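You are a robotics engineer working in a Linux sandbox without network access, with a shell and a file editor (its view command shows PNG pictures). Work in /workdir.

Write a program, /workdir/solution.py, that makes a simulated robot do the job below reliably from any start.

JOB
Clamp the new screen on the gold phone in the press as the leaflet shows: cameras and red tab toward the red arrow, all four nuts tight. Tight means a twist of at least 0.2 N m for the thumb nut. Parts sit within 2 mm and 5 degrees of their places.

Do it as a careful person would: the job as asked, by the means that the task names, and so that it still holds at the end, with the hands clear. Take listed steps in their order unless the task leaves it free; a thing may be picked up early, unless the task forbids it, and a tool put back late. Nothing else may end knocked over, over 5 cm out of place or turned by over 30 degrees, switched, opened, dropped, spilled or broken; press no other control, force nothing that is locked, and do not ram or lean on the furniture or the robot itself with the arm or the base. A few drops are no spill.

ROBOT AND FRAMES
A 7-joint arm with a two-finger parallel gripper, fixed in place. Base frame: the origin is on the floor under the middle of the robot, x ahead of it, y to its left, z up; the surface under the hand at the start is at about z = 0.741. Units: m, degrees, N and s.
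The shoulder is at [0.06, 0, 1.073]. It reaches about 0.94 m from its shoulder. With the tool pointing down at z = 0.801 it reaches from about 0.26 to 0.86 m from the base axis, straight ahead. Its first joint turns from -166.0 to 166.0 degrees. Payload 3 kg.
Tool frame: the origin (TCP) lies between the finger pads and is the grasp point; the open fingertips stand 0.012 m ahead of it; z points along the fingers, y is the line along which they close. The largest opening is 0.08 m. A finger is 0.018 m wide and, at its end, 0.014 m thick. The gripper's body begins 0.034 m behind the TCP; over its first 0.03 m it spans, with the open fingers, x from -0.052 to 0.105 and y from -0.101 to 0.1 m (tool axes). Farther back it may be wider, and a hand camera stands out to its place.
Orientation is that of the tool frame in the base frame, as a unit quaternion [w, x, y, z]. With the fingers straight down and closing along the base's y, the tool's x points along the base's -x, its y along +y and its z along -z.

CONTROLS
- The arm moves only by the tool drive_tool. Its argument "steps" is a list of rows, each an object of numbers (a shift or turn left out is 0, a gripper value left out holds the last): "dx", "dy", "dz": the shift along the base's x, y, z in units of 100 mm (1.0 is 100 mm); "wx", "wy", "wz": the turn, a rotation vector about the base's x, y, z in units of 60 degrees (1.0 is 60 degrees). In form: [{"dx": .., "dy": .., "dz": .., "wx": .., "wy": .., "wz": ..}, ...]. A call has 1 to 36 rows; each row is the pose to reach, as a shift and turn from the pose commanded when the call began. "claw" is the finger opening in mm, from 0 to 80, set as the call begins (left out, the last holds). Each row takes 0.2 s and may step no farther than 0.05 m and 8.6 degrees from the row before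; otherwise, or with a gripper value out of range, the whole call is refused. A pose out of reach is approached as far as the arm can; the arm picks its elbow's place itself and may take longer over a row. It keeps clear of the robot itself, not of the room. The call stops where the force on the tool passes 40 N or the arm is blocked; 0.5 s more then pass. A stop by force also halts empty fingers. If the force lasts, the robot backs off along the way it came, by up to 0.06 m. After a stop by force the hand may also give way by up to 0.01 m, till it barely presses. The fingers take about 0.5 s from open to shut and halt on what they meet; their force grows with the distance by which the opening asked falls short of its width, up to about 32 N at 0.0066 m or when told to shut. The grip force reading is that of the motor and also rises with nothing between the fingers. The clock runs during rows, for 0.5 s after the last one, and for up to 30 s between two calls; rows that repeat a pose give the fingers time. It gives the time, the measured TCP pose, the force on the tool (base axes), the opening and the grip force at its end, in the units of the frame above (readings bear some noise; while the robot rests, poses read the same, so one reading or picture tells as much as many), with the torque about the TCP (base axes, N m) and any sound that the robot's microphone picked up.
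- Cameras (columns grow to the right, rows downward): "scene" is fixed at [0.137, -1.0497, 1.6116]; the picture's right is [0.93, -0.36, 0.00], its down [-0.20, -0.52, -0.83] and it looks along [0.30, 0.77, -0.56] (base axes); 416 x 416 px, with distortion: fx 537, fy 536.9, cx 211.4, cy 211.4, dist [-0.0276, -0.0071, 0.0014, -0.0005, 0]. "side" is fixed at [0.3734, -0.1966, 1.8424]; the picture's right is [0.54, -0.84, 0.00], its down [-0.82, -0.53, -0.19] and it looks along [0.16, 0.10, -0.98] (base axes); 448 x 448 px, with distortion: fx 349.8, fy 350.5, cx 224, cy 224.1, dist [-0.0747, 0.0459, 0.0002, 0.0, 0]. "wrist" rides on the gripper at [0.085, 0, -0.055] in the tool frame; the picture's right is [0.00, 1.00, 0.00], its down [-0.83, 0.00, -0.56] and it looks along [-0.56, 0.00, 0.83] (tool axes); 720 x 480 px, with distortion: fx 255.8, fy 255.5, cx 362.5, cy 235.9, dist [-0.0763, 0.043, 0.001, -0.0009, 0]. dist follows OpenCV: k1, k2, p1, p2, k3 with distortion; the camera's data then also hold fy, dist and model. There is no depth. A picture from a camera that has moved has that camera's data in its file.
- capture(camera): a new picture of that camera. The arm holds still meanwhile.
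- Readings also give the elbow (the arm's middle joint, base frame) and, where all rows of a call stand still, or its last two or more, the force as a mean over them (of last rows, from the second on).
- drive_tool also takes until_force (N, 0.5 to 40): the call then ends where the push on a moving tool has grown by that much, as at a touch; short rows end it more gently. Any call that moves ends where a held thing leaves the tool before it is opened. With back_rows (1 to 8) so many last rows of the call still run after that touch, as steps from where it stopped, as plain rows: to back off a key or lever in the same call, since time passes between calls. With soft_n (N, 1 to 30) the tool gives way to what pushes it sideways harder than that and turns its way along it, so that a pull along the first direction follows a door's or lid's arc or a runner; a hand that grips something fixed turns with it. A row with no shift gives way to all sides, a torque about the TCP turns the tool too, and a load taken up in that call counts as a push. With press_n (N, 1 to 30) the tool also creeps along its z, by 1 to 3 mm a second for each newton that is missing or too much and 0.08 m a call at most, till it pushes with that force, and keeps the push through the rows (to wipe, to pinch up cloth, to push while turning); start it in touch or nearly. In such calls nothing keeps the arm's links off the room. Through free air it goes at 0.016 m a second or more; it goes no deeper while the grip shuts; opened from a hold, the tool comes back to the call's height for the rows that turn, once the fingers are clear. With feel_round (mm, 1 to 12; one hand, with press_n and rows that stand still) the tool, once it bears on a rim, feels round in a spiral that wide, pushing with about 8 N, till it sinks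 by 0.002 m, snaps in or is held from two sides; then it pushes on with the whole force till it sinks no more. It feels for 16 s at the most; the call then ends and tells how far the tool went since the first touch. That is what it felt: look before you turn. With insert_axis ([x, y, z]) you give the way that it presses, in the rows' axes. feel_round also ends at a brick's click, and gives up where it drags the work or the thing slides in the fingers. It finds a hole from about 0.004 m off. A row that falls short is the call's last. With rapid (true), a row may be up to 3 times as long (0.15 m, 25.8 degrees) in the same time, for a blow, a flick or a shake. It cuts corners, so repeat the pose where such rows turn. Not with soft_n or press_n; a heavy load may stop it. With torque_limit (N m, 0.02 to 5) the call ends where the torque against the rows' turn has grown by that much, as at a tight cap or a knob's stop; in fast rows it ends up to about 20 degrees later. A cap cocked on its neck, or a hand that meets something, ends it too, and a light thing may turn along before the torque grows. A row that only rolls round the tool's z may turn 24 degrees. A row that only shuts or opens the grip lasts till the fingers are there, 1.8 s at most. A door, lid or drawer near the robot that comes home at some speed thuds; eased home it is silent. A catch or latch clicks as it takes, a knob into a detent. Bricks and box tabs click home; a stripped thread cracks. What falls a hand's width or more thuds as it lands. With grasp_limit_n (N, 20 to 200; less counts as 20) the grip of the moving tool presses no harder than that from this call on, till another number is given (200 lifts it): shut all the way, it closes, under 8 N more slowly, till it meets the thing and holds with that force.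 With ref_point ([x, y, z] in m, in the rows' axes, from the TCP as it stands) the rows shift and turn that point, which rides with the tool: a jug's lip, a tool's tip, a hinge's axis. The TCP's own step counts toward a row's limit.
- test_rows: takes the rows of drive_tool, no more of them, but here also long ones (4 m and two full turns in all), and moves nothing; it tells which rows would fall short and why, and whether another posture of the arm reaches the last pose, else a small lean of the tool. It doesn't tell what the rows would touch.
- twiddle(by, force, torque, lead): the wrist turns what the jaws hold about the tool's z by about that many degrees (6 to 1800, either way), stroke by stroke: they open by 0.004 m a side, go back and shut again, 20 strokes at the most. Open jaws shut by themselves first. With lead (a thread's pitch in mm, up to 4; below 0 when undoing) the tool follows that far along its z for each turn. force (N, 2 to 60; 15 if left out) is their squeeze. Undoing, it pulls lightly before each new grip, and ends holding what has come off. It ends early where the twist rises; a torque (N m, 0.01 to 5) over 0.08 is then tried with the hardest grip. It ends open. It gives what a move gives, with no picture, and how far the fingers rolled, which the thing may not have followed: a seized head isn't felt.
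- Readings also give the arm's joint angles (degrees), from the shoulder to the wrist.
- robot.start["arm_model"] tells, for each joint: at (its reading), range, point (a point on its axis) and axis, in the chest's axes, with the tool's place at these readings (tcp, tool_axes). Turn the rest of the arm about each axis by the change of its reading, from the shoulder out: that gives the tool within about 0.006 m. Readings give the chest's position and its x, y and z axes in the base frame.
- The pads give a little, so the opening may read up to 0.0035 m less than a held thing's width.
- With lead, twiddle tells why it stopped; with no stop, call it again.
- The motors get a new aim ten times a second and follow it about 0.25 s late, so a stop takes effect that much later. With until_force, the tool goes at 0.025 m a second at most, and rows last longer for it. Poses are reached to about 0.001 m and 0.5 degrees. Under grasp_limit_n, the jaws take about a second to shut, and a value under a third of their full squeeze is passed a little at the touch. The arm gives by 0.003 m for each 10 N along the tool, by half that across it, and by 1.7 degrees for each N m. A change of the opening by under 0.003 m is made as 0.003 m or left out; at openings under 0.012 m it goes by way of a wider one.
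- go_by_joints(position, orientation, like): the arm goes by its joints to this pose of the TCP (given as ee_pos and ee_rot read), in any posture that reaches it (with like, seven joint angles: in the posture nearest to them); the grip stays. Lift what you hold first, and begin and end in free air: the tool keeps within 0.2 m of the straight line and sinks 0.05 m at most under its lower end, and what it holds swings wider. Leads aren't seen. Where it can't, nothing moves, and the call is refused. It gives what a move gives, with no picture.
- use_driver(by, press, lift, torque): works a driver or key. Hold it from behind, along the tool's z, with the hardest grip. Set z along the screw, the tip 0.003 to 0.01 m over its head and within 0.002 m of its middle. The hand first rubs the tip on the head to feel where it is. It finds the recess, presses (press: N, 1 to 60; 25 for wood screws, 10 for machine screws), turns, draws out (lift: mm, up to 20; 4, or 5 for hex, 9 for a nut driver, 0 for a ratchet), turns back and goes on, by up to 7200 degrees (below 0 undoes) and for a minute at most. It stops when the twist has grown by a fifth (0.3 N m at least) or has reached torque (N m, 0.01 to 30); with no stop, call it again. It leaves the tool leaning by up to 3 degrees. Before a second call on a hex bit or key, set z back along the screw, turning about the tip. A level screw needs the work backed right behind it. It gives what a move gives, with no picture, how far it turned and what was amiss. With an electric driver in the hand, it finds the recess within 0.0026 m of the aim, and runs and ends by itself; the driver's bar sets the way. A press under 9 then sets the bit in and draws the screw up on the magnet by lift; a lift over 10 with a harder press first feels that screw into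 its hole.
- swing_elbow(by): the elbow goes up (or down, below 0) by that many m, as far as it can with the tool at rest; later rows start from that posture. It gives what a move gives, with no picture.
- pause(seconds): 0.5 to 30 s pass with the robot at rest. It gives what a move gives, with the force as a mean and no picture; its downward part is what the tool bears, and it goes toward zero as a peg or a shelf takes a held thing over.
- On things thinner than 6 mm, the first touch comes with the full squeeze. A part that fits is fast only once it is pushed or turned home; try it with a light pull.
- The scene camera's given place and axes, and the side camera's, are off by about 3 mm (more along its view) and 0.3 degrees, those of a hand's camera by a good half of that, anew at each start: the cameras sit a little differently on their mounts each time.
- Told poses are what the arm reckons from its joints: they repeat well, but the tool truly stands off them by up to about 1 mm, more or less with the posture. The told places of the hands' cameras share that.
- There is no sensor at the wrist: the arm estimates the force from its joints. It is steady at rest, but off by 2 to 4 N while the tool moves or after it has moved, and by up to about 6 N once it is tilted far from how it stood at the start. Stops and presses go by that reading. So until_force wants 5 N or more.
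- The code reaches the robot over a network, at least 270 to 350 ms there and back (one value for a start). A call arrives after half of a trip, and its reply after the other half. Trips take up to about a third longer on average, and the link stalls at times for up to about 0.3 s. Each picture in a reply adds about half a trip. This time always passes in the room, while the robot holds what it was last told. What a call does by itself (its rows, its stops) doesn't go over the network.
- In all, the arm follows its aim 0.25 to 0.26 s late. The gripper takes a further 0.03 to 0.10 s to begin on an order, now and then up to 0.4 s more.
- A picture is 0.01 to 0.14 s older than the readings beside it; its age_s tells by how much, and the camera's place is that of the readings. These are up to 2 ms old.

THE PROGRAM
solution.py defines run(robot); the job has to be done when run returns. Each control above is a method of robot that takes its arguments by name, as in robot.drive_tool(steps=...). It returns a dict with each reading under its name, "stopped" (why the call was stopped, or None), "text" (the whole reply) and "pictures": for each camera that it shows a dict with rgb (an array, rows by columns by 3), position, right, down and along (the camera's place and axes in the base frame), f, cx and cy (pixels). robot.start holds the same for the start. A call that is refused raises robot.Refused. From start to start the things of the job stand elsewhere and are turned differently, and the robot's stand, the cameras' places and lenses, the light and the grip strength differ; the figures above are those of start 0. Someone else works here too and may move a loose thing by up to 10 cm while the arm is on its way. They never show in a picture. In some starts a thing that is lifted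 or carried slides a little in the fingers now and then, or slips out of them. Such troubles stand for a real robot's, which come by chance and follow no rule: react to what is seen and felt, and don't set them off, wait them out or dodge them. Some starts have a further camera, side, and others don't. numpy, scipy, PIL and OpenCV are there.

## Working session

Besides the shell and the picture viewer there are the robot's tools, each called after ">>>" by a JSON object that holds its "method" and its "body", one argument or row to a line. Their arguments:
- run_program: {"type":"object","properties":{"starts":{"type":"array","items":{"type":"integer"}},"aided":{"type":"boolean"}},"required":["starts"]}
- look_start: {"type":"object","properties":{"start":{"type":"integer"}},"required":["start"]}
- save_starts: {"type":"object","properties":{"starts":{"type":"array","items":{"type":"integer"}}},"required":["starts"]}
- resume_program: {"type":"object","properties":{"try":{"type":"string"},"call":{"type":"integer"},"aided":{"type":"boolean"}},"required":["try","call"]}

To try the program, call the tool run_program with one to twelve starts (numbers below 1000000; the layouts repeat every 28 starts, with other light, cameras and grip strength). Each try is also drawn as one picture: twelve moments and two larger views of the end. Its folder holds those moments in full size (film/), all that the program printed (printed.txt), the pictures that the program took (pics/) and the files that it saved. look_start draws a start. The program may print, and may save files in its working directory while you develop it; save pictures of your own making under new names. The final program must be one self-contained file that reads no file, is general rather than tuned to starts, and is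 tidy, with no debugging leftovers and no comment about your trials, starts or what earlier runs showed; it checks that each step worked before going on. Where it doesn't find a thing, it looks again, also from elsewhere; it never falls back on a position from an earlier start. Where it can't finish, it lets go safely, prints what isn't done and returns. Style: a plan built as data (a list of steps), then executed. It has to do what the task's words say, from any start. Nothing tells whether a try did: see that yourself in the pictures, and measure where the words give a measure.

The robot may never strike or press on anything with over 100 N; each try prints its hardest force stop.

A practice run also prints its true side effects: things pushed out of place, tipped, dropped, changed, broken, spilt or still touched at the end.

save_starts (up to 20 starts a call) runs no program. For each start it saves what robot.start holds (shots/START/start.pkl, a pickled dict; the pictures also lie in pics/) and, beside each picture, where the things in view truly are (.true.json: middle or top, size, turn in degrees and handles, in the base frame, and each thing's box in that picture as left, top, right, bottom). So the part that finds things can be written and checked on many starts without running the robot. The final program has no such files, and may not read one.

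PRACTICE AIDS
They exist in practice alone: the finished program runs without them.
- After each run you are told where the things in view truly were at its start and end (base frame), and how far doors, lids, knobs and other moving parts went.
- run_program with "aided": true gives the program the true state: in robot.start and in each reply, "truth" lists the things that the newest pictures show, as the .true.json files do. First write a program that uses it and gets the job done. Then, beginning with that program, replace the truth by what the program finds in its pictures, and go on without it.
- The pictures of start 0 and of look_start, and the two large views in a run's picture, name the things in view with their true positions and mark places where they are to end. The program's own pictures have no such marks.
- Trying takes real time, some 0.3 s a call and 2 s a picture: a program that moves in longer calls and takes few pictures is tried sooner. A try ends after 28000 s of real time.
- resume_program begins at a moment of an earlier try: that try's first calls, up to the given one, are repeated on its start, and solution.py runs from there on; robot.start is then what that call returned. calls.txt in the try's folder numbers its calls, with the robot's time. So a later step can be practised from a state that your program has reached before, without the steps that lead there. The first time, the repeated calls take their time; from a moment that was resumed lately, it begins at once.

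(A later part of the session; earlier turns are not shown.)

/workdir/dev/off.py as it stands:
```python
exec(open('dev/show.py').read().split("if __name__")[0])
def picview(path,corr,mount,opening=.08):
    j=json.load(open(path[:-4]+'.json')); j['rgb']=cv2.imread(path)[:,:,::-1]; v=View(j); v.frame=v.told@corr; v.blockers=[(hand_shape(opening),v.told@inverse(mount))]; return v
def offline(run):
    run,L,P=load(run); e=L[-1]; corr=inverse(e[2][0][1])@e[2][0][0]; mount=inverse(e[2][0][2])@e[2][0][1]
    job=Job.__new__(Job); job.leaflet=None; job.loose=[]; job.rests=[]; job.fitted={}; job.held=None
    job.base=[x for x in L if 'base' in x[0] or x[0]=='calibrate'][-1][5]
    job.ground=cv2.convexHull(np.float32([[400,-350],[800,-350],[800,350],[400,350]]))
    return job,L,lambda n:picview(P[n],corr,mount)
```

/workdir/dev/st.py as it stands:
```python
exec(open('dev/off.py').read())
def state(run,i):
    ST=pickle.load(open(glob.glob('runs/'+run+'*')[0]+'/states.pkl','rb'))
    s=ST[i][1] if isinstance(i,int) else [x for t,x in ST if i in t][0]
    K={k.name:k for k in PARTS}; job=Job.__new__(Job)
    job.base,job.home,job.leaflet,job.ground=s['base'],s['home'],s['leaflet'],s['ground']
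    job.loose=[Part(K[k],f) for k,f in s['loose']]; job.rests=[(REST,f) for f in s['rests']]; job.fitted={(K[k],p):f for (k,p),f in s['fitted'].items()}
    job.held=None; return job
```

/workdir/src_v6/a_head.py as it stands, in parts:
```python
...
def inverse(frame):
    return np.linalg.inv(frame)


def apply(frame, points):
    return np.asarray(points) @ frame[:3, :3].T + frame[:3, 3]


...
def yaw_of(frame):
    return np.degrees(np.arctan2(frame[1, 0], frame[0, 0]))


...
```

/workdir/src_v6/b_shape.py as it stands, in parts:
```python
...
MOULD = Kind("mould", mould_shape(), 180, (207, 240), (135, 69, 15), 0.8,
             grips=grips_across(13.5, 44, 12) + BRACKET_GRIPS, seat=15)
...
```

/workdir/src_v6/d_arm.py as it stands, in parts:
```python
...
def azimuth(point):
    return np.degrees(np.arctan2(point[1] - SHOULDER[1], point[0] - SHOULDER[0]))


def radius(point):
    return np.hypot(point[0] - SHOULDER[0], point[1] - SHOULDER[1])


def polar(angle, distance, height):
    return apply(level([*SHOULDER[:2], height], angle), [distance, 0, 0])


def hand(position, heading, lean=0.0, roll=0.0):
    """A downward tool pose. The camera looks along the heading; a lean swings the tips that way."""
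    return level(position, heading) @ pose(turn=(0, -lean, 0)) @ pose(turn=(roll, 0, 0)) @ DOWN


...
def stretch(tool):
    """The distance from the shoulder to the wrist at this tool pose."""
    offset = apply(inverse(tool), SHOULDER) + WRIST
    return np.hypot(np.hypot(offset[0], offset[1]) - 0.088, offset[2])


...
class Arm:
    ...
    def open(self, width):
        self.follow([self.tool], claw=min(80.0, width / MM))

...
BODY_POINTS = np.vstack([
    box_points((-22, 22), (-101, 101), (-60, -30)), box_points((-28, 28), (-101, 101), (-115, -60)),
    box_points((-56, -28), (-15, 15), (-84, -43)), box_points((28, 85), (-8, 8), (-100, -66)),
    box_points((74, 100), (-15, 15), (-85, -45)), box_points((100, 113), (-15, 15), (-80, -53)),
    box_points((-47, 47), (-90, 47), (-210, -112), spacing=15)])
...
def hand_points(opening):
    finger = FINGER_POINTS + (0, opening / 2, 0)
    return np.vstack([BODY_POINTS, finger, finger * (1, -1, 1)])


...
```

View /workdir/view/a.png

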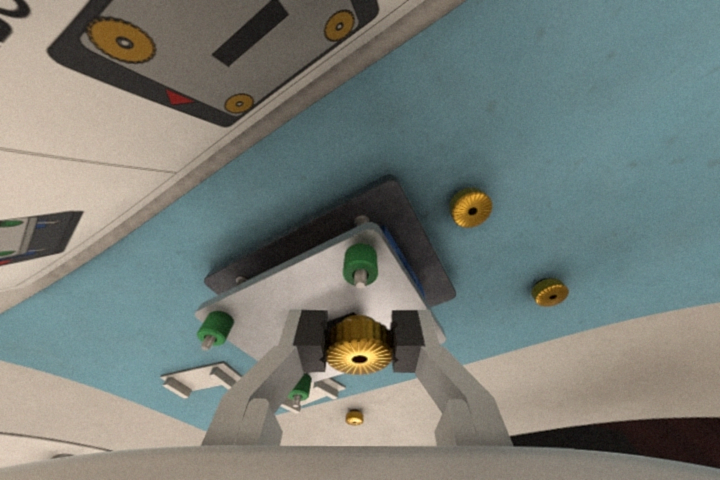

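>>> {"method": "run_program", "body": {
  "starts": [159,160,161,162,164,165,166,167,184,179]
}}

```text
start 159: the program ran to its end; ended at 1547 s after 751 calls; force stops 0; side effects: none; picture: runs/042_start159/film.png
truly, at the start (base frame, m): press base middle [0.649, 0.081, 0.78], turned -90.0 degrees; phone mould middle [0.738, 0.275, 0.755], turned -87.0 degrees; opened gold phone middle [0.487, 0.308, 0.76], turned -121.0 degrees; new screen middle [0.611, 0.278, 0.757], turned -79.0 degrees; pressure pad middle [0.593, -0.286, 0.747], turned 21.0 degrees; pressure plate middle [0.698, -0.144, 0.755], turned -84.0 degrees; rubber buffer middle [0.421, 0.206, 0.748], turned 14.0 degrees; rubber buffer middle [0.555, 0.024, 0.75], turned -174.0 degrees; rubber buffer middle [0.381, -0.02, 0.748], turned -147.0 degrees; rubber buffer middle [0.512, 0.096, 0.75], turned -100.0 degrees; thumb nut middle [0.49, -0.033, 0.749], turned 52.0 degrees; thumb nut middle [0.548, 0.166, 0.749], turned 173.0 degrees; thumb nut middle [0.406, -0.16, 0.747], turned 166.0 degrees; thumb nut middle [0.583, -0.057, 0.749], turned 68.0 degrees
truly, at the end (base frame, m): press base middle [0.648, 0.08, 0.78], turned -89.0 degrees; phone mould middle [0.648, 0.08, 0.77], turned -89.0 degrees; opened gold phone middle [0.648, 0.08, 0.77], turned -89.0 degrees; new screen middle [0.648, 0.08, 0.776], turned -89.0 degrees; pressure plate middle [0.648, 0.08, 0.8], turned -89.0 degrees; rubber buffer middle [0.692, 0.137, 0.803], turned 6.0 degrees; rubber buffer middle [0.694, 0.025, 0.803], turned -172.0 degrees; rubber buffer middle [0.602, 0.135, 0.803], turned -117.0 degrees; rubber buffer middle [0.604, 0.023, 0.803], turned -63.0 degrees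; thumb nut middle [0.692, 0.137, 0.819], turned 96.0 degrees; thumb nut middle [0.604, 0.023, 0.819], turned -127.0 degrees; thumb nut middle [0.602, 0.135, 0.819], turned -55.0 degrees; thumb nut middle [0.694, 0.025, 0.819], turned 147.0 degrees; leaflet middle [0.892, 0.065, 0.873], turned -90.0 degrees; screen rest middle [0.611, 0.278, 0.749], turned -79.0 degrees; phone rest middle [0.487, 0.308, 0.749], turned -121.0 degrees
The screen is clamped on the phone, and all four nuts are tight. | last: == #749 t1544 cpu82 take the hand away 000011001101111111111111 grip 27.0

start 160: the program ran to its end; ended at 1803 s after 916 calls; force stops 0; side effects: none; picture: runs/042_start160/film.png
truly, at the start (base frame, m): press base middle [0.441, 0.654, 0.78], turned -44.0 degrees; phone mould middle [0.336, 0.816, 0.755], turned -33.0 degrees; opened gold phone middle [0.189, 0.557, 0.759], turned -17.0 degrees; new screen middle [0.248, 0.718, 0.757], turned -45.0 degrees; pressure pad middle [0.547, 0.365, 0.747], turned 117.0 degrees; pressure plate middle [0.617, 0.507, 0.755], turned -50.0 degrees; rubber buffer middle [0.409, 0.435, 0.75], turned 61.0 degrees; rubber buffer middle [0.407, 0.529, 0.75], turned -170.0 degrees; rubber buffer middle [0.339, 0.613, 0.75], turned 100.0 degrees; rubber buffer middle [0.301, 0.518, 0.75], turned 175.0 degrees; thumb nut middle [0.486, 0.307, 0.749], turned 161.0 degrees; thumb nut middle [0.52, 0.213, 0.747], turned 138.0 degrees; thumb nut middle [0.415, 0.376, 0.747], turned 140.0 degrees; thumb nut middle [0.643, 0.29, 0.749], turned -121.0 degrees; screen rest middle [0.248, 0.718, 0.749], turned -45.0 degrees
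truly, at the end (base frame, m): press base middle [0.431, 0.625, 0.78], turned -43.0 degrees; phone mould middle [0.431, 0.625, 0.77], turned 137.0 degrees; opened gold phone middle [0.432, 0.625, 0.77], turned -44.0 degrees; new screen middle [0.432, 0.625, 0.776], turned -43.0 degrees; pressure pad middle [0.431, 0.625, 0.782], turned 136.0 degrees; pressure plate middle [0.43, 0.625, 0.8], turned -43.0 degrees; rubber buffer middle [0.359, 0.631, 0.803], turned 75.0 degrees; rubber buffer middle [0.441, 0.554, 0.803], turned -134.0 degrees; rubber buffer middle [0.503, 0.619, 0.804], turned 69.0 degrees; rubber buffer middle [0.42, 0.696, 0.803], turned 162.0 degrees; thumb nut middle [0.441, 0.554, 0.819], turned -117.0 degrees; thumb nut middle [0.359, 0.63, 0.819], turned -164.0 degrees; thumb nut middle [0.421, 0.696, 0.819], turned -142.0 degrees; thumb nut middle [0.503, 0.619, 0.819], turned 102.0 degrees; leaflet middle [0.636, 0.777, 0.873], turned -44.0 degrees; phone rest middle [0.189, 0.556, 0.748], turned -17.0 degrees
The screen is clamped on the phone, and all four nuts are tight. | last: == #914 t1800 cpu128 take the hand away 10001100011001111111111111101111 grip 29.8

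start 161: the program ran to its end; ended at 1523 s after 764 calls; force stops 0; side effects: none; picture: runs/042_start161/film.png
truly, at the start (base frame, m): press base middle [0.708, 0.136, 0.78], turned -83.0 degrees; phone mould middle [0.773, 0.403, 0.755], turned -82.0 degrees; opened gold phone middle [0.549, 0.367, 0.76], turned -61.0 degrees; new screen middle [0.667, 0.427, 0.757], turned -77.0 degrees; pressure pad middle [0.565, -0.195, 0.747], turned 3.0 degrees; pressure plate middle [0.763, -0.055, 0.755], turned -90.0 degrees; rubber buffer middle [0.673, 0.32, 0.75], turned 58.0 degrees; rubber buffer middle [0.496, 0.199, 0.748], turned 138.0 degrees; rubber buffer middle [0.609, 0.041, 0.75], turned 171.0 degrees; rubber buffer middle [0.564, -0.021, 0.75], turned 82.0 degrees; thumb nut middle [0.506, 0.013, 0.747], turned 59.0 degrees; thumb nut middle [0.346, -0.074, 0.747], turned -174.0 degrees; thumb nut middle [0.617, -0.022, 0.749], turned 62.0 degrees; thumb nut middle [0.565, 0.08, 0.749], turned -98.0 degrees
truly, at the end (base frame, m): press base middle [0.708, 0.136, 0.78], turned -84.0 degrees; phone mould middle [0.708, 0.136, 0.77], turned 97.0 degrees; opened gold phone middle [0.708, 0.135, 0.77], turned -83.0 degrees; new screen middle [0.708, 0.136, 0.776], turned -83.0 degrees; pressure pad middle [0.709, 0.135, 0.782], turned 97.0 degrees; pressure plate middle [0.709, 0.136, 0.8], turned -84.0 degrees; rubber buffer middle [0.747, 0.196, 0.803], turned 63.0 degrees; rubber buffer middle [0.759, 0.086, 0.803], turned 120.0 degrees; rubber buffer middle [0.67, 0.075, 0.803], turned 174.0 degrees; rubber buffer middle [0.658, 0.186, 0.803], turned 106.0 degrees; thumb nut middle [0.657, 0.186, 0.819], turned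 170.0 degrees; thumb nut middle [0.67, 0.075, 0.819], turned -51.0 degrees; thumb nut middle [0.759, 0.085, 0.819], turned 118.0 degrees; thumb nut middle [0.747, 0.196, 0.819], turned -70.0 degrees; leaflet middle [0.944, 0.163, 0.873], turned -90.0 degrees; phone rest middle [0.549, 0.367, 0.749], turned -61.0 degrees
Tug missed
The screen is clamped on the phone, and all four nuts are tight. | last: == #762 t1520 cpu79 take the hand away 000000001101111111111111 grip 43.6

start 162: the program ran to its end; ended at 1645 s after 829 calls; force stops 0; side effects: none; picture: runs/042_start162/film.png
truly, at the start (base frame, m): press base middle [0.665, 0.109, 0.78], turned -163.0 degrees; phone mould middle [0.778, 0.422, 0.755], turned -76.0 degrees; opened gold phone middle [0.544, 0.293, 0.76], turned -68.0 degrees; new screen middle [0.67, 0.368, 0.757], turned -99.0 degrees; pressure pad middle [0.576, -0.081, 0.747], turned -118.0 degrees; pressure plate middle [0.754, -0.157, 0.755], turned 2.0 degrees; rubber buffer middle [0.815, 0.205, 0.75], turned -14.0 degrees; rubber buffer middle [0.567, 0.392, 0.75], turned -160.0 degrees; rubber buffer middle [0.467, 0.187, 0.748], turned -141.0 degrees; rubber buffer middle [0.812, 0.151, 0.75], turned 96.0 degrees; thumb nut middle [0.437, 0.021, 0.747], turned 15.0 degrees; thumb nut middle [0.675, 0.257, 0.749], turned -123.0 degrees; thumb nut middle [0.526, 0.176, 0.749], turned 54.0 degrees; thumb nut middle [0.813, 0.086, 0.749], turned 135.0 degrees; phone rest middle [0.544, 0.293, 0.749], turned -68.0 degrees
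truly, at the end (base frame, m): press base middle [0.665, 0.108, 0.78], turned -163.0 degrees; phone mould middle [0.665, 0.108, 0.77], turned 17.0 degrees; opened gold phone middle [0.665, 0.108, 0.77], turned -163.0 degrees; new screen middle [0.665, 0.108, 0.776], turned -162.0 degrees; pressure pad middle [0.665, 0.108, 0.782], turned -163.0 degrees; pressure plate middle [0.665, 0.109, 0.8], turned 17.0 degrees; rubber buffer middle [0.597, 0.134, 0.803], turned 66.0 degrees; rubber buffer middle [0.625, 0.049, 0.803], turned 169.0 degrees; rubber buffer middle [0.704, 0.168, 0.803], turned -112.0 degrees; rubber buffer middle [0.731, 0.082, 0.803], turned 153.0 degrees; thumb nut middle [0.705, 0.168, 0.819], turned 126.0 degrees; thumb nut middle [0.598, 0.135, 0.819], turned 107.0 degrees; thumb nut middle [0.731, 0.082, 0.819], turned 47.0 degrees; thumb nut middle [0.624, 0.049, 0.819], turned -122.0 degrees; phone rest middle [0.544, 0.293, 0.749], turned -68.0 degrees; screen rest middle [0.67, 0.368, 0.749], turned -99.0 degrees
Trouble with the step 'screw a nut onto post 2': the arm was stopped (stopped in row 4: the held thing left the tool; the commanded pose is now the me
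Tipped nut [633.1, 244.7, 755.9] y-134.4 t176.8 last 30
The screen is clamped on the phone, and all four nuts are tight. | last: == #827 t1642 cpu106 take the hand away 110110111111011111111111 grip 33.6

start 164: the program ran to its end; ended at 1597 s after 777 calls; force stops 0; side effects: none; picture: runs/042_start164/film.png
truly, at the start (base frame, m): press base middle [0.658, 0.119, 0.78], turned -4.0 degrees; phone mould middle [0.473, 0.326, 0.754], turned -79.0 degrees; opened gold phone middle [0.576, 0.267, 0.76], turned -84.0 degrees; new screen middle [0.743, 0.279, 0.757], turned -62.0 degrees; pressure pad middle [0.733, -0.185, 0.747], turned -60.0 degrees; pressure plate middle [0.751, -0.031, 0.755], turned 175.0 degrees; rubber buffer middle [0.532, 0.052, 0.75], turned 65.0 degrees; rubber buffer middle [0.679, 0.421, 0.75], turned -69.0 degrees; rubber buffer middle [0.509, -0.159, 0.748], turned -139.0 degrees; rubber buffer middle [0.443, -0.056, 0.748], turned 159.0 degrees; thumb nut middle [0.6, 0.004, 0.749], turned 140.0 degrees; thumb nut middle [0.554, -0.157, 0.749], turned -125.0 degrees; thumb nut middle [0.393, -0.228, 0.747], turned 58.0 degrees; thumb nut middle [0.369, -0.008, 0.747], turned 115.0 degrees; phone rest middle [0.576, 0.267, 0.749], turned -84.0 degrees; screen rest middle [0.743, 0.279, 0.749], turned -62.0 degrees
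truly, at the end (base frame, m): press base middle [0.657, 0.119, 0.78], turned -4.0 degrees; phone mould middle [0.657, 0.119, 0.77], turned 176.0 degrees; opened gold phone middle [0.657, 0.119, 0.77], turned -4.0 degrees; new screen middle [0.657, 0.119, 0.776], turned -4.0 degrees; pressure pad middle [0.657, 0.119, 0.782], turned -3.0 degrees; pressure plate middle [0.657, 0.119, 0.8], turned 176.0 degrees; rubber buffer middle [0.716, 0.16, 0.803], turned 54.0 degrees; rubber buffer middle [0.598, 0.078, 0.803], turned -87.0 degrees; rubber buffer middle [0.604, 0.167, 0.803], turned -112.0 degrees; rubber buffer middle [0.71, 0.07, 0.803], turned -175.0 degrees; thumb nut middle [0.604, 0.167, 0.819], turned 130.0 degrees; thumb nut middle [0.598, 0.077, 0.819], turned 18.0 degrees; thumb nut middle [0.716, 0.16, 0.819], turned 110.0 degrees; thumb nut middle [0.71, 0.07, 0.819], turned -120.0 degrees; leaflet middle [0.942, 0.065, 0.873], turned -90.0 degrees; screen rest middle [0.743, 0.279, 0.749], turned -62.0 degrees
Trouble with the step 'screw a nut onto post 4': the arm was stopped (stopped in row 4: the held thing left the tool; the commanded pose is now the me
The screen is clamped on the phone, and all four nuts are tight. | last: == #775 t1593 cpu79 take the hand away 000000000111111111111111 grip 27.7

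start 165: the program ran to its end; ended at 1468 s after 744 calls; force stops 0; side effects: none; picture: runs/042_start165/film.png
truly, at the start (base frame, m): press base middle [0.669, 0.136, 0.78], turned -103.0 degrees; phone mould middle [0.7, 0.398, 0.755], turned -87.0 degrees; opened gold phone middle [0.526, 0.375, 0.76], turned -99.0 degrees; new screen middle [0.613, 0.335, 0.757], turned -93.0 degrees; pressure pad middle [0.653, -0.084, 0.747], turned 95.0 degrees; pressure plate middle [0.83, -0.203, 0.754], turned -30.0 degrees; rubber buffer middle [0.514, 0.271, 0.75], turned 35.0 degrees; rubber buffer middle [0.456, 0.32, 0.748], turned -55.0 degrees; rubber buffer middle [0.371, 0.108, 0.748], turned -24.0 degrees; rubber buffer middle [0.587, -0.076, 0.75], turned 132.0 degrees; thumb nut middle [0.479, -0.065, 0.749], turned 106.0 degrees; thumb nut middle [0.55, -0.031, 0.749], turned -171.0 degrees; thumb nut middle [0.383, 0.034, 0.747], turned -138.0 degrees; thumb nut middle [0.528, 0.058, 0.749], turned 110.0 degrees; phone rest middle [0.526, 0.375, 0.749], turned -99.0 degrees; screen rest middle [0.613, 0.335, 0.749], turned -93.0 degrees
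truly, at the end (base frame, m): press base middle [0.669, 0.136, 0.78], turned -103.0 degrees; phone mould middle [0.67, 0.136, 0.77], turned -103.0 degrees; opened gold phone middle [0.67, 0.135, 0.77], turned -103.0 degrees; new screen middle [0.67, 0.136, 0.776], turned -103.0 degrees; pressure pad middle [0.67, 0.136, 0.782], turned 77.0 degrees; pressure plate middle [0.67, 0.136, 0.8], turned 77.0 degrees; rubber buffer middle [0.638, 0.2, 0.803], turned 32.0 degrees; rubber buffer middle [0.726, 0.18, 0.803], turned -44.0 degrees; rubber buffer middle [0.701, 0.071, 0.803], turned -40.0 degrees; rubber buffer middle [0.613, 0.091, 0.803], turned 97.0 degrees; thumb nut middle [0.638, 0.2, 0.819], turned -126.0 degrees; thumb nut middle [0.613, 0.091, 0.819], turned -78.0 degrees; thumb nut middle [0.7, 0.071, 0.819], turned -89.0 degrees; thumb nut middle [0.726, 0.18, 0.819], turned 152.0 degrees; leaflet middle [0.892, 0.122, 0.873], turned -90.0 degrees; screen rest middle [0.613, 0.335, 0.749], turned -93.0 degrees
Tug missed
The screen is clamped on the phone, and all four nuts are tight. | last: == #742 t1465 cpu78 take the hand away 001011001101111111111111 grip 36.9

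start 166: the program ran to its end; ended at 1696 s after 820 calls; force stops 0; side effects: none; picture: runs/042_start166/film.png
truly, at the start (base frame, m): press base middle [0.746, 0.198, 0.78], turned -82.0 degrees; phone mould middle [0.75, 0.562, 0.755], turned -89.0 degrees; opened gold phone middle [0.581, 0.474, 0.76], turned -90.0 degrees; new screen middle [0.663, 0.432, 0.757], turned -94.0 degrees; pressure pad middle [0.615, -0.159, 0.747], turned -13.0 degrees; pressure plate middle [0.753, 0.01, 0.755], turned -90.0 degrees; rubber buffer middle [0.634, 0.246, 0.75], turned -175.0 degrees; rubber buffer middle [0.64, 0.317, 0.75], turned 76.0 degrees; rubber buffer middle [0.555, -0.054, 0.75], turned 103.0 degrees; rubber buffer middle [0.428, 0.33, 0.748], turned 67.0 degrees; thumb nut middle [0.395, 0.034, 0.747], turned 159.0 degrees; thumb nut middle [0.473, 0.219, 0.747], turned -141.0 degrees; thumb nut middle [0.552, 0.079, 0.749], turned 113.0 degrees; thumb nut middle [0.572, 0.161, 0.749], turned -34.0 degrees
truly, at the end (base frame, m): press base middle [0.744, 0.196, 0.78], turned -83.0 degrees; phone mould middle [0.744, 0.197, 0.77], turned -83.0 degrees; opened gold phone middle [0.744, 0.197, 0.771], turned -83.0 degrees; new screen middle [0.744, 0.196, 0.776], turned -83.0 degrees; pressure pad middle [0.744, 0.197, 0.782], turned 97.0 degrees; pressure plate middle [0.744, 0.197, 0.8], turned -83.0 degrees; rubber buffer middle [0.706, 0.136, 0.804], turned -168.0 degrees; rubber buffer middle [0.782, 0.257, 0.803], turned 50.0 degrees; rubber buffer middle [0.795, 0.146, 0.803], turned 119.0 degrees; rubber buffer middle [0.693, 0.247, 0.803], turned 52.0 degrees; thumb nut middle [0.795, 0.146, 0.819],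 turned 61.0 degrees; thumb nut middle [0.693, 0.247, 0.819], turned -20.0 degrees; thumb nut middle [0.783, 0.257, 0.819], turned 162.0 degrees; thumb nut middle [0.706, 0.136, 0.819], turned 148.0 degrees; leaflet middle [0.946, 0.272, 0.873], turned -91.0 degrees; screen rest middle [0.663, 0.432, 0.749], turned -94.0 degrees
The screen is clamped on the phone, and all four nuts are tight. | last: == #818 t1693 cpu102 take the hand away 0000110110101110111111111111 grip 21.8

start 167: the program ran to its end; ended at 1602 s after 772 calls; force stops 1, the hardest at 40 N; side effects: none; picture: runs/042_start167/film.png
truly, at the start (base frame, m): press base middle [0.754, 0.112, 0.78], turned -82.0 degrees; phone mould middle [0.749, 0.374, 0.755], turned -87.0 degrees; opened gold phone middle [0.558, 0.358, 0.76], turned -76.0 degrees; new screen middle [0.658, 0.354, 0.757], turned -95.0 degrees; pressure pad middle [0.473, -0.104, 0.746], turned -162.0 degrees; pressure plate middle [0.683, -0.096, 0.755], turned -172.0 degrees; rubber buffer middle [0.423, 0.236, 0.748], turned -64.0 degrees; rubber buffer middle [0.462, 0.257, 0.748], turned -3.0 degrees; rubber buffer middle [0.485, 0.009, 0.748], turned 20.0 degrees; rubber buffer middle [0.476, 0.065, 0.748], turned -133.0 degrees; thumb nut middle [0.728, -0.205, 0.749], turned -83.0 degrees; thumb nut middle [0.646, 0.131, 0.749], turned -30.0 degrees; thumb nut middle [0.617, -0.317, 0.747], turned 133.0 degrees; thumb nut middle [0.596, 0.047, 0.749], turned 171.0 degrees; phone rest middle [0.558, 0.358, 0.749], turned -76.0 degrees
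truly, at the end (base frame, m): press base middle [0.746, 0.115, 0.78], turned -81.0 degrees; phone mould middle [0.746, 0.114, 0.77], turned -81.0 degrees; opened gold phone middle [0.747, 0.114, 0.77], turned -81.0 degrees; new screen middle [0.746, 0.114, 0.776], turned -81.0 degrees; pressure pad middle [0.746, 0.114, 0.782], turned -81.0 degrees; pressure plate middle [0.746, 0.114, 0.8], turned -81.0 degrees; rubber buffer middle [0.782, 0.177, 0.803], turned -64.0 degrees; rubber buffer middle [0.71, 0.053, 0.803], turned -32.0 degrees; rubber buffer middle [0.693, 0.163, 0.803], turned 35.0 degrees; rubber buffer middle [0.799, 0.066, 0.803], turned -128.0 degrees; thumb nut middle [0.693, 0.163, 0.819], turned 56.0 degrees; thumb nut middle [0.71, 0.052, 0.819], turned 135.0 degrees; thumb nut middle [0.782, 0.177, 0.819], turned -138.0 degrees; thumb nut middle [0.799, 0.066, 0.819], turned -142.0 degrees; leaflet middle [0.946, 0.096, 0.873], turned -90.0 degrees; screen rest middle [0.658, 0.354, 0.749], turned -95.0 degrees
Trouble with the step 'slide the plate onto the four posts': the plate is not in the fingers.
The screen is clamped on the phone, and all four nuts are tight. | last: == #770 t1599 cpu99 take the hand away 00000110111111111111 grip 25.9

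start 184: the program ran to its end; ended at 532 s after 221 calls; force stops 0; side effects: none; picture: runs/042_start184/film.png
truly, at the start (base frame, m): press base middle [0.596, 0.583, 0.78], turned -35.0 degrees; phone mould middle [0.47, 0.749, 0.755], turned -28.0 degrees; opened gold phone middle [0.295, 0.631, 0.76], turned -28.0 degrees; new screen middle [0.356, 0.711, 0.757], turned -39.0 degrees; pressure pad middle [0.648, 0.35, 0.747], turned -45.0 degrees; pressure plate middle [0.763, 0.455, 0.755], turned -36.0 degrees; rubber buffer middle [0.481, 0.531, 0.75], turned 180.0 degrees; rubber buffer middle [0.55, 0.319, 0.75], turned -42.0 degrees; rubber buffer middle [0.749, 0.31, 0.75], turned -70.0 degrees; rubber buffer middle [0.574, 0.457, 0.75], turned -40.0 degrees; thumb nut middle [0.458, 0.487, 0.749], turned -161.0 degrees; thumb nut middle [0.636, 0.27, 0.749], turned -108.0 degrees; thumb nut middle [0.713, 0.241, 0.749], turned -177.0 degrees; thumb nut middle [0.509, 0.276, 0.747], turned -125.0 degrees
truly, at the end (base frame, m): press base middle [0.551, 0.542, 0.78], turned -35.0 degrees; phone mould middle [0.432, 0.839, 0.755], turned -27.0 degrees; opened gold phone middle [0.295, 0.631, 0.76], turned -28.0 degrees; new screen middle [0.356, 0.711, 0.757], turned -39.0 degrees; pressure pad middle [0.648, 0.35, 0.747], turned -45.0 degrees; pressure plate middle [0.763, 0.455, 0.755], turned -36.0 degrees; rubber buffer middle [0.391, 0.519, 0.75], turned 147.0 degrees; rubber buffer middle [0.55, 0.319, 0.75], turned -42.0 degrees; rubber buffer middle [0.749, 0.31, 0.75], turned -70.0 degrees; rubber buffer middle [0.507, 0.424, 0.75], turned -53.0 degrees; thumb nut middle [0.404, 0.581, 0.749], turned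 -133.0 degrees; thumb nut middle [0.636, 0.27, 0.749], turned -108.0 degrees; thumb nut middle [0.713, 0.241, 0.749], turned -177.0 degrees; thumb nut middle [0.509, 0.276, 0.747], turned -125.0 degrees; leaflet middle [0.748, 0.738, 0.873], turned -45.0 degrees
Trouble with the step 'set the mould on the two pins': the mould is not where it was.
Trouble with the step 'set the mould on the two pins': the hand cannot get at the mould.
Trouble with the step 'set the mould on the two pins': the hand cannot get at the mould.
Trouble with the step 'set the mould on the two pins': the hand cannot get at the mould.
Trouble with the step 'set the mould on the two pins': the hand cannot get at the mould.
Not done: set the mould on the two pins; lay the phone in the mould, cameras toward the arrow; lay the screen on the phone, red tab toward the arrow;  | last: == #215 t493 cpu150 set the mould on the two pins  grip 33.6

start 179: the program ran to its end; ended at 1694 s after 808 calls; force stops 0; side effects: none; picture: runs/042_start179/film.png
truly, at the start (base frame, m): press base middle [0.535, 0.589, 0.78], turned -43.0 degrees; phone mould middle [0.342, 0.779, 0.755], turned 133.0 degrees; opened gold phone middle [0.215, 0.592, 0.76], turned -54.0 degrees; new screen middle [0.319, 0.633, 0.757], turned -33.0 degrees; pressure pad middle [0.461, 0.37, 0.747], turned 98.0 degrees; pressure plate middle [0.798, 0.447, 0.755], turned 48.0 degrees; rubber buffer middle [0.44, 0.71, 0.75], turned 2.0 degrees; rubber buffer middle [0.285, 0.505, 0.748], turned 81.0 degrees; rubber buffer middle [0.471, 0.503, 0.75], turned -104.0 degrees; rubber buffer middle [0.596, 0.256, 0.75], turned -88.0 degrees; thumb nut middle [0.62, 0.453, 0.749], turned -77.0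 degrees; thumb nut middle [0.37, 0.492, 0.749], turned 151.0 degrees; thumb nut middle [0.408, 0.452, 0.749], turned -134.0 degrees; thumb nut middle [0.676, 0.503, 0.749], turned -9.0 degrees
truly, at the end (base frame, m): press base middle [0.52, 0.561, 0.78], turned -42.0 degrees; phone mould middle [0.52, 0.561, 0.77], turned -42.0 degrees; opened gold phone middle [0.521, 0.561, 0.77], turned -42.0 degrees; new screen middle [0.52, 0.561, 0.776], turned -42.0 degrees; pressure pad middle [0.52, 0.561, 0.782], turned 139.0 degrees; pressure plate middle [0.52, 0.561, 0.8], turned 138.0 degrees; rubber buffer middle [0.532, 0.491, 0.803], turned 20.0 degrees; rubber buffer middle [0.508, 0.632, 0.803], turned 41.0 degrees; rubber buffer middle [0.592, 0.557, 0.803], turned -30.0 degrees; rubber buffer middle [0.449, 0.565, 0.803], turned -49.0 degrees; thumb nut middle [0.592, 0.557, 0.819], turned 105.0 degrees; thumb nut middle [0.448, 0.565, 0.819], turned 152.0 degrees; thumb nut middle [0.508, 0.632, 0.819], turned -87.0 degrees; thumb nut middle [0.532, 0.49, 0.819], turned 80.0 degrees; leaflet middle [0.655, 0.747, 0.873], turned -45.0 degrees; screen rest middle [0.319, 0.633, 0.749], turned -33.0 degrees
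Tug missed
The screen is clamped on the phone, and all four nuts are tight. | last: == #806 t1690 cpu123 take the hand away 00000101111111111111 grip 34.5
```

```bash
cd /workdir; grep -n -A14 "set the mould" runs/042_start184/debug.txt | sed -n 1,26p | cut -c1-170; cat dev/t25.py; cat > dev/t31.py <<'E'
exec(open('dev/st.py').read())
for lean in (0,-16,-32,-40,-46,-52,-60,-70):
    print(lean,[round(max(r for r in np.arange(.7,1.1,.001) if stretch(hand(polar(0,r,.741+h),180,lean))<s),3) for h in (.015,.026) for s in (.712,.72)],'lowest',(apply(hand((0,0,0),180,lean),BODY_POINTS)[:,2].min()*1e3).round(1),(apply(hand((0,0,0),180,lean),hand_points(0)[len(BODY_POINTS):])[:,2].min()*1e3).round(1),'| cam down',(apply(hand((0,0,0),0,-lean),BODY_POINTS)[:,2].min()*1e3).round(1))
job=state('042_start184',-1); p=[p for p in job.loose if p.kind is MOULD][0]; print(p.frame[:3,3],yaw_of(p.frame),azimuth(p.frame[:3,3]),radius(p.frame[:3,3]),apply(inverse(job.foot),p.frame[:3,3]))
E
python3 dev/t31.py; ls runs/042_start184/film
```

```text
32:== #123 t254 cpu38 set the mould on the two pins
33-      #128 p30 measure 0.46 n292 d[-0.1, -1.9, 0.3] r[0.2, 0.2, -0.3]
34:Trouble with the step 'set the mould on the two pins': the mould is not where it was.
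35-      #134 p32 measure_base 0.99 n543 d[0.2, -0.2, 0.0] r[-0.0, 0.0, 0.1]
36-    base [550.6, 540.6, 741.1] y-34.8 t0.0 short -2.5
37-      #137 swing_elbow t282 z1001.1 F[3.3, -0.1, -1.4] op80.0 |   0 None [22.4, -10.1]
38-    parts [('phone', '[295.1, 629.6, 755.5] y-28.3 t0.4'), ('screen', '[356.6, 709.7, 755.3] y-39.2 t0.3'), ('nut', '[713.3, 239.3, 741.1] y152.2 t0.0'), ('nut', '[508
39:== #147 t296 cpu58 set the mould on the two pins
40-      #151 p40 measure 0.92 n432 d[0.5, -1.0, 0.3] r[0.6, 0.2, -0.4]
41-    seen [432.3, 838.8, 741.1] y152.5 t0.0 []
42:Trouble with the step 'set the mould on the two pins': the hand cannot get at the mould.
43-      #157 p42 measure_base 0.99 n545 d[-0.3, -0.1, 0.0] r[-0.0, -0.0, -0.0]
44-    base [550.3, 540.7, 741.1] y-34.8 t0.0 short -2.7
45-      #160 swing_elbow t349 z1001.3 F[1.1, -1.8, 0.9] op80.0 |   0 None [8.8, -3.8]
46-    parts [('phone', '[294.9, 629.3, 756.1] y-28.7 t1.0'), ('screen', '[356.3, 709.2, 756.0] y-39.1 t0.6'), ('plate', '[761.7, 453.5, 741.1] y143.8 t0.0'), ('nut', '[5
47:== #170 t363 cpu90 set the mould on the two pins
48-      #174 p50 measure 0.82 n383 d[0.1, -1.5, 0.0] r[0.3, 0.2, -0.6]
49-    seen [432.2, 838.2, 741.1] y152.6 t0.0 []
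50:Trouble with the step 'set the mould on the two pins': the hand cannot get at the mould.
51-      #180 p52 measure_base 0.90 n495 d[0.2, 0.2, 0.0] r[0.0, -0.0, -0.2]
52-    base [550.6, 540.8, 741.1] y-35.0 t0.0 short -2.6
53-    parts [('mould', '[431.8, 836.9, 741.1] y152.9 t0.0'), ('phone', '[295.0, 629.1, 756.3] y-28.4 t0.5'), ('screen', '[356.3, 709.1, 756.1] y-39.3 t0.5'), ('buffer', 
54:== #192 t427 cpu119 set the mould on the two pins
55-      #196 p60 measure 0.94 n451 d[0.2, -1.3, -0.1] r[0.5, 0.3, -0.6]
56-    seen [432.1, 838.3, 741.0] y152.2 t0.0 []
57:Trouble with the step 'set the mould on the two pins': the hand cannot get at the mould.
exec(open('dev/lib.py').read())
KN={'mould':MOULD,'phone':PHONE,'screen':SCREEN,'pad':PAD,'plate':PLATE,'buffer':BUFFER,'nut':NUT}
class Stop(Exception): pass
def mk(s):
    T=things(s); job=Job.__new__(Job); job.held=None; job.fitted={}; job.rests=[]; job.loose=[]
    for t in T:
        k=KIND.get(t['name']); F=level([*t['centre'][:2],t['foot_top_z'][0]],t['yaw'])
        if k=='base': job.base=job.home=F
        elif k=='rest': job.rests.append((REST,level([*t['centre'][:2],.756],t['yaw'])))
        elif k: job.loose.append(Part(KN[k],F))
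    yaw=45*round((azimuth(job.base[:3,3])-90-5)/45); F=level(job.base[:3,3],yaw); job.leaflet=None
    y=max(apply(inverse(F)@f,np.vstack(sh.corners))[:,1].max() for sh,f in job.things())
    y=min(y,max(.1,apply(inverse(F)@job.base,np.vstack(BASE.shape.corners))[:,1].max()+.04))
    job.leaflet=F@pose((0,y,0),(61,0,0))
    pl=np.vstack([apply(inverse(job.foot),[job.base[:3,3]]+[p.frame[:3,3] for p in job.loose])[:,:2],(0,-FREE_DEPTH)]); job.ground=pl.min(0),pl.max(0)
    def stop(*a,**k): raise Stop
    job.travel=stop
    return job
if __name__=='__main__':
  from collections import Counter
  C=Counter(); rng=np.random.default_rng(int(sys.argv[1]))
  for s in range(int(sys.argv[1]),28,2):
    job=mk(s); job.base=job.wanted_base()
    for kind in (MOULD,PHONE,SCREEN,PAD,PLATE,BUFFER,NUT):
        parts=[p for p in job.loose if p.kind is kind]
        for n,part in enumerate(parts):
            F=part.frame; R=job.relief(part)
            for a in [None]+list(rng.uniform(0,360,8 if kind.period else 2)):
                part.frame=F if a is None else shifted(F,level((0,0,0),a)[:3,0]*.1); 
                if a is not None:
                    part.frame[2,3]=job.table
                    if R.height(apply(part.frame,shape_points(kind.shape)),3).max()>job.table: continue
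                r=radius(part.frame[:3,3]); t0=time.time()
                if grasps(kind,part.frame,R): C[kind.name,'grasp']+=1; continue
                try: job.pose_over(part); job.drag_free(part)
                except Stop: C[kind.name,'drag']+=1; print(s,kind.name,a and round(a),'r %.3f drag %.0fs'%(r,time.time()-t0),flush=True)
                except Trouble as e: C[kind.name,'FAIL']+=1; print(s,kind.name,a and round(a),'r %.3f'%r,e,'%.0fs'%(time.time()-t0),flush=True)
            job.loose.remove(part); post=None if kind.period else n; job.fitted[kind,post]=seat_of(kind,post)
  print(sorted(C.items()))
0 [np.float64(0.791), np.float64(0.799), np.float64(0.793), np.float64(0.801)] lowest 30.0 -12.0 | cam down 30.0
-16 [np.float64(0.839), np.float64(0.847), np.float64(0.841), np.float64(0.849)] lowest 22.8 -14.0 | cam down 15.7
-32 [np.float64(0.871), np.float64(0.879), np.float64(0.873), np.float64(0.882)] lowest 6.8 -14.9 | cam down -14.9
-40 [np.float64(0.879), np.float64(0.887), np.float64(0.882), np.float64(0.89)] lowest -3.1 -15.0 | cam down -32.0
-46 [np.float64(0.881), np.float64(0.89), np.float64(0.885), np.float64(0.893)] lowest -10.4 -14.8 | cam down -44.5
-52 [np.float64(0.88), np.float64(0.889), np.float64(0.884), np.float64(0.893)] lowest -17.7 -14.5 | cam down -56.4
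-60 [np.float64(0.873), np.float64(0.882), np.float64(0.878), np.float64(0.887)] lowest -27.0 -13.8 | cam down -71.4
-70 [np.float64(0.857), np.float64(0.865), np.float64(0.861), np.float64(0.87)] lowest -37.9 -12.6 | cam down -88.1
[0.4318764  0.83669724 0.74107662] 152.71037668137703 66.03688432050355 0.9156169087860697 [-0.29482904 -0.05473014 -0.00145504]
00_0s.png
01_24s.png
02_42s.png
03_88s.png
04_113s.png
05_146s.png
06_173s.png
07_218s.png
08_276s.png
09_351s.png
10_427s.png
11_532s.png
```

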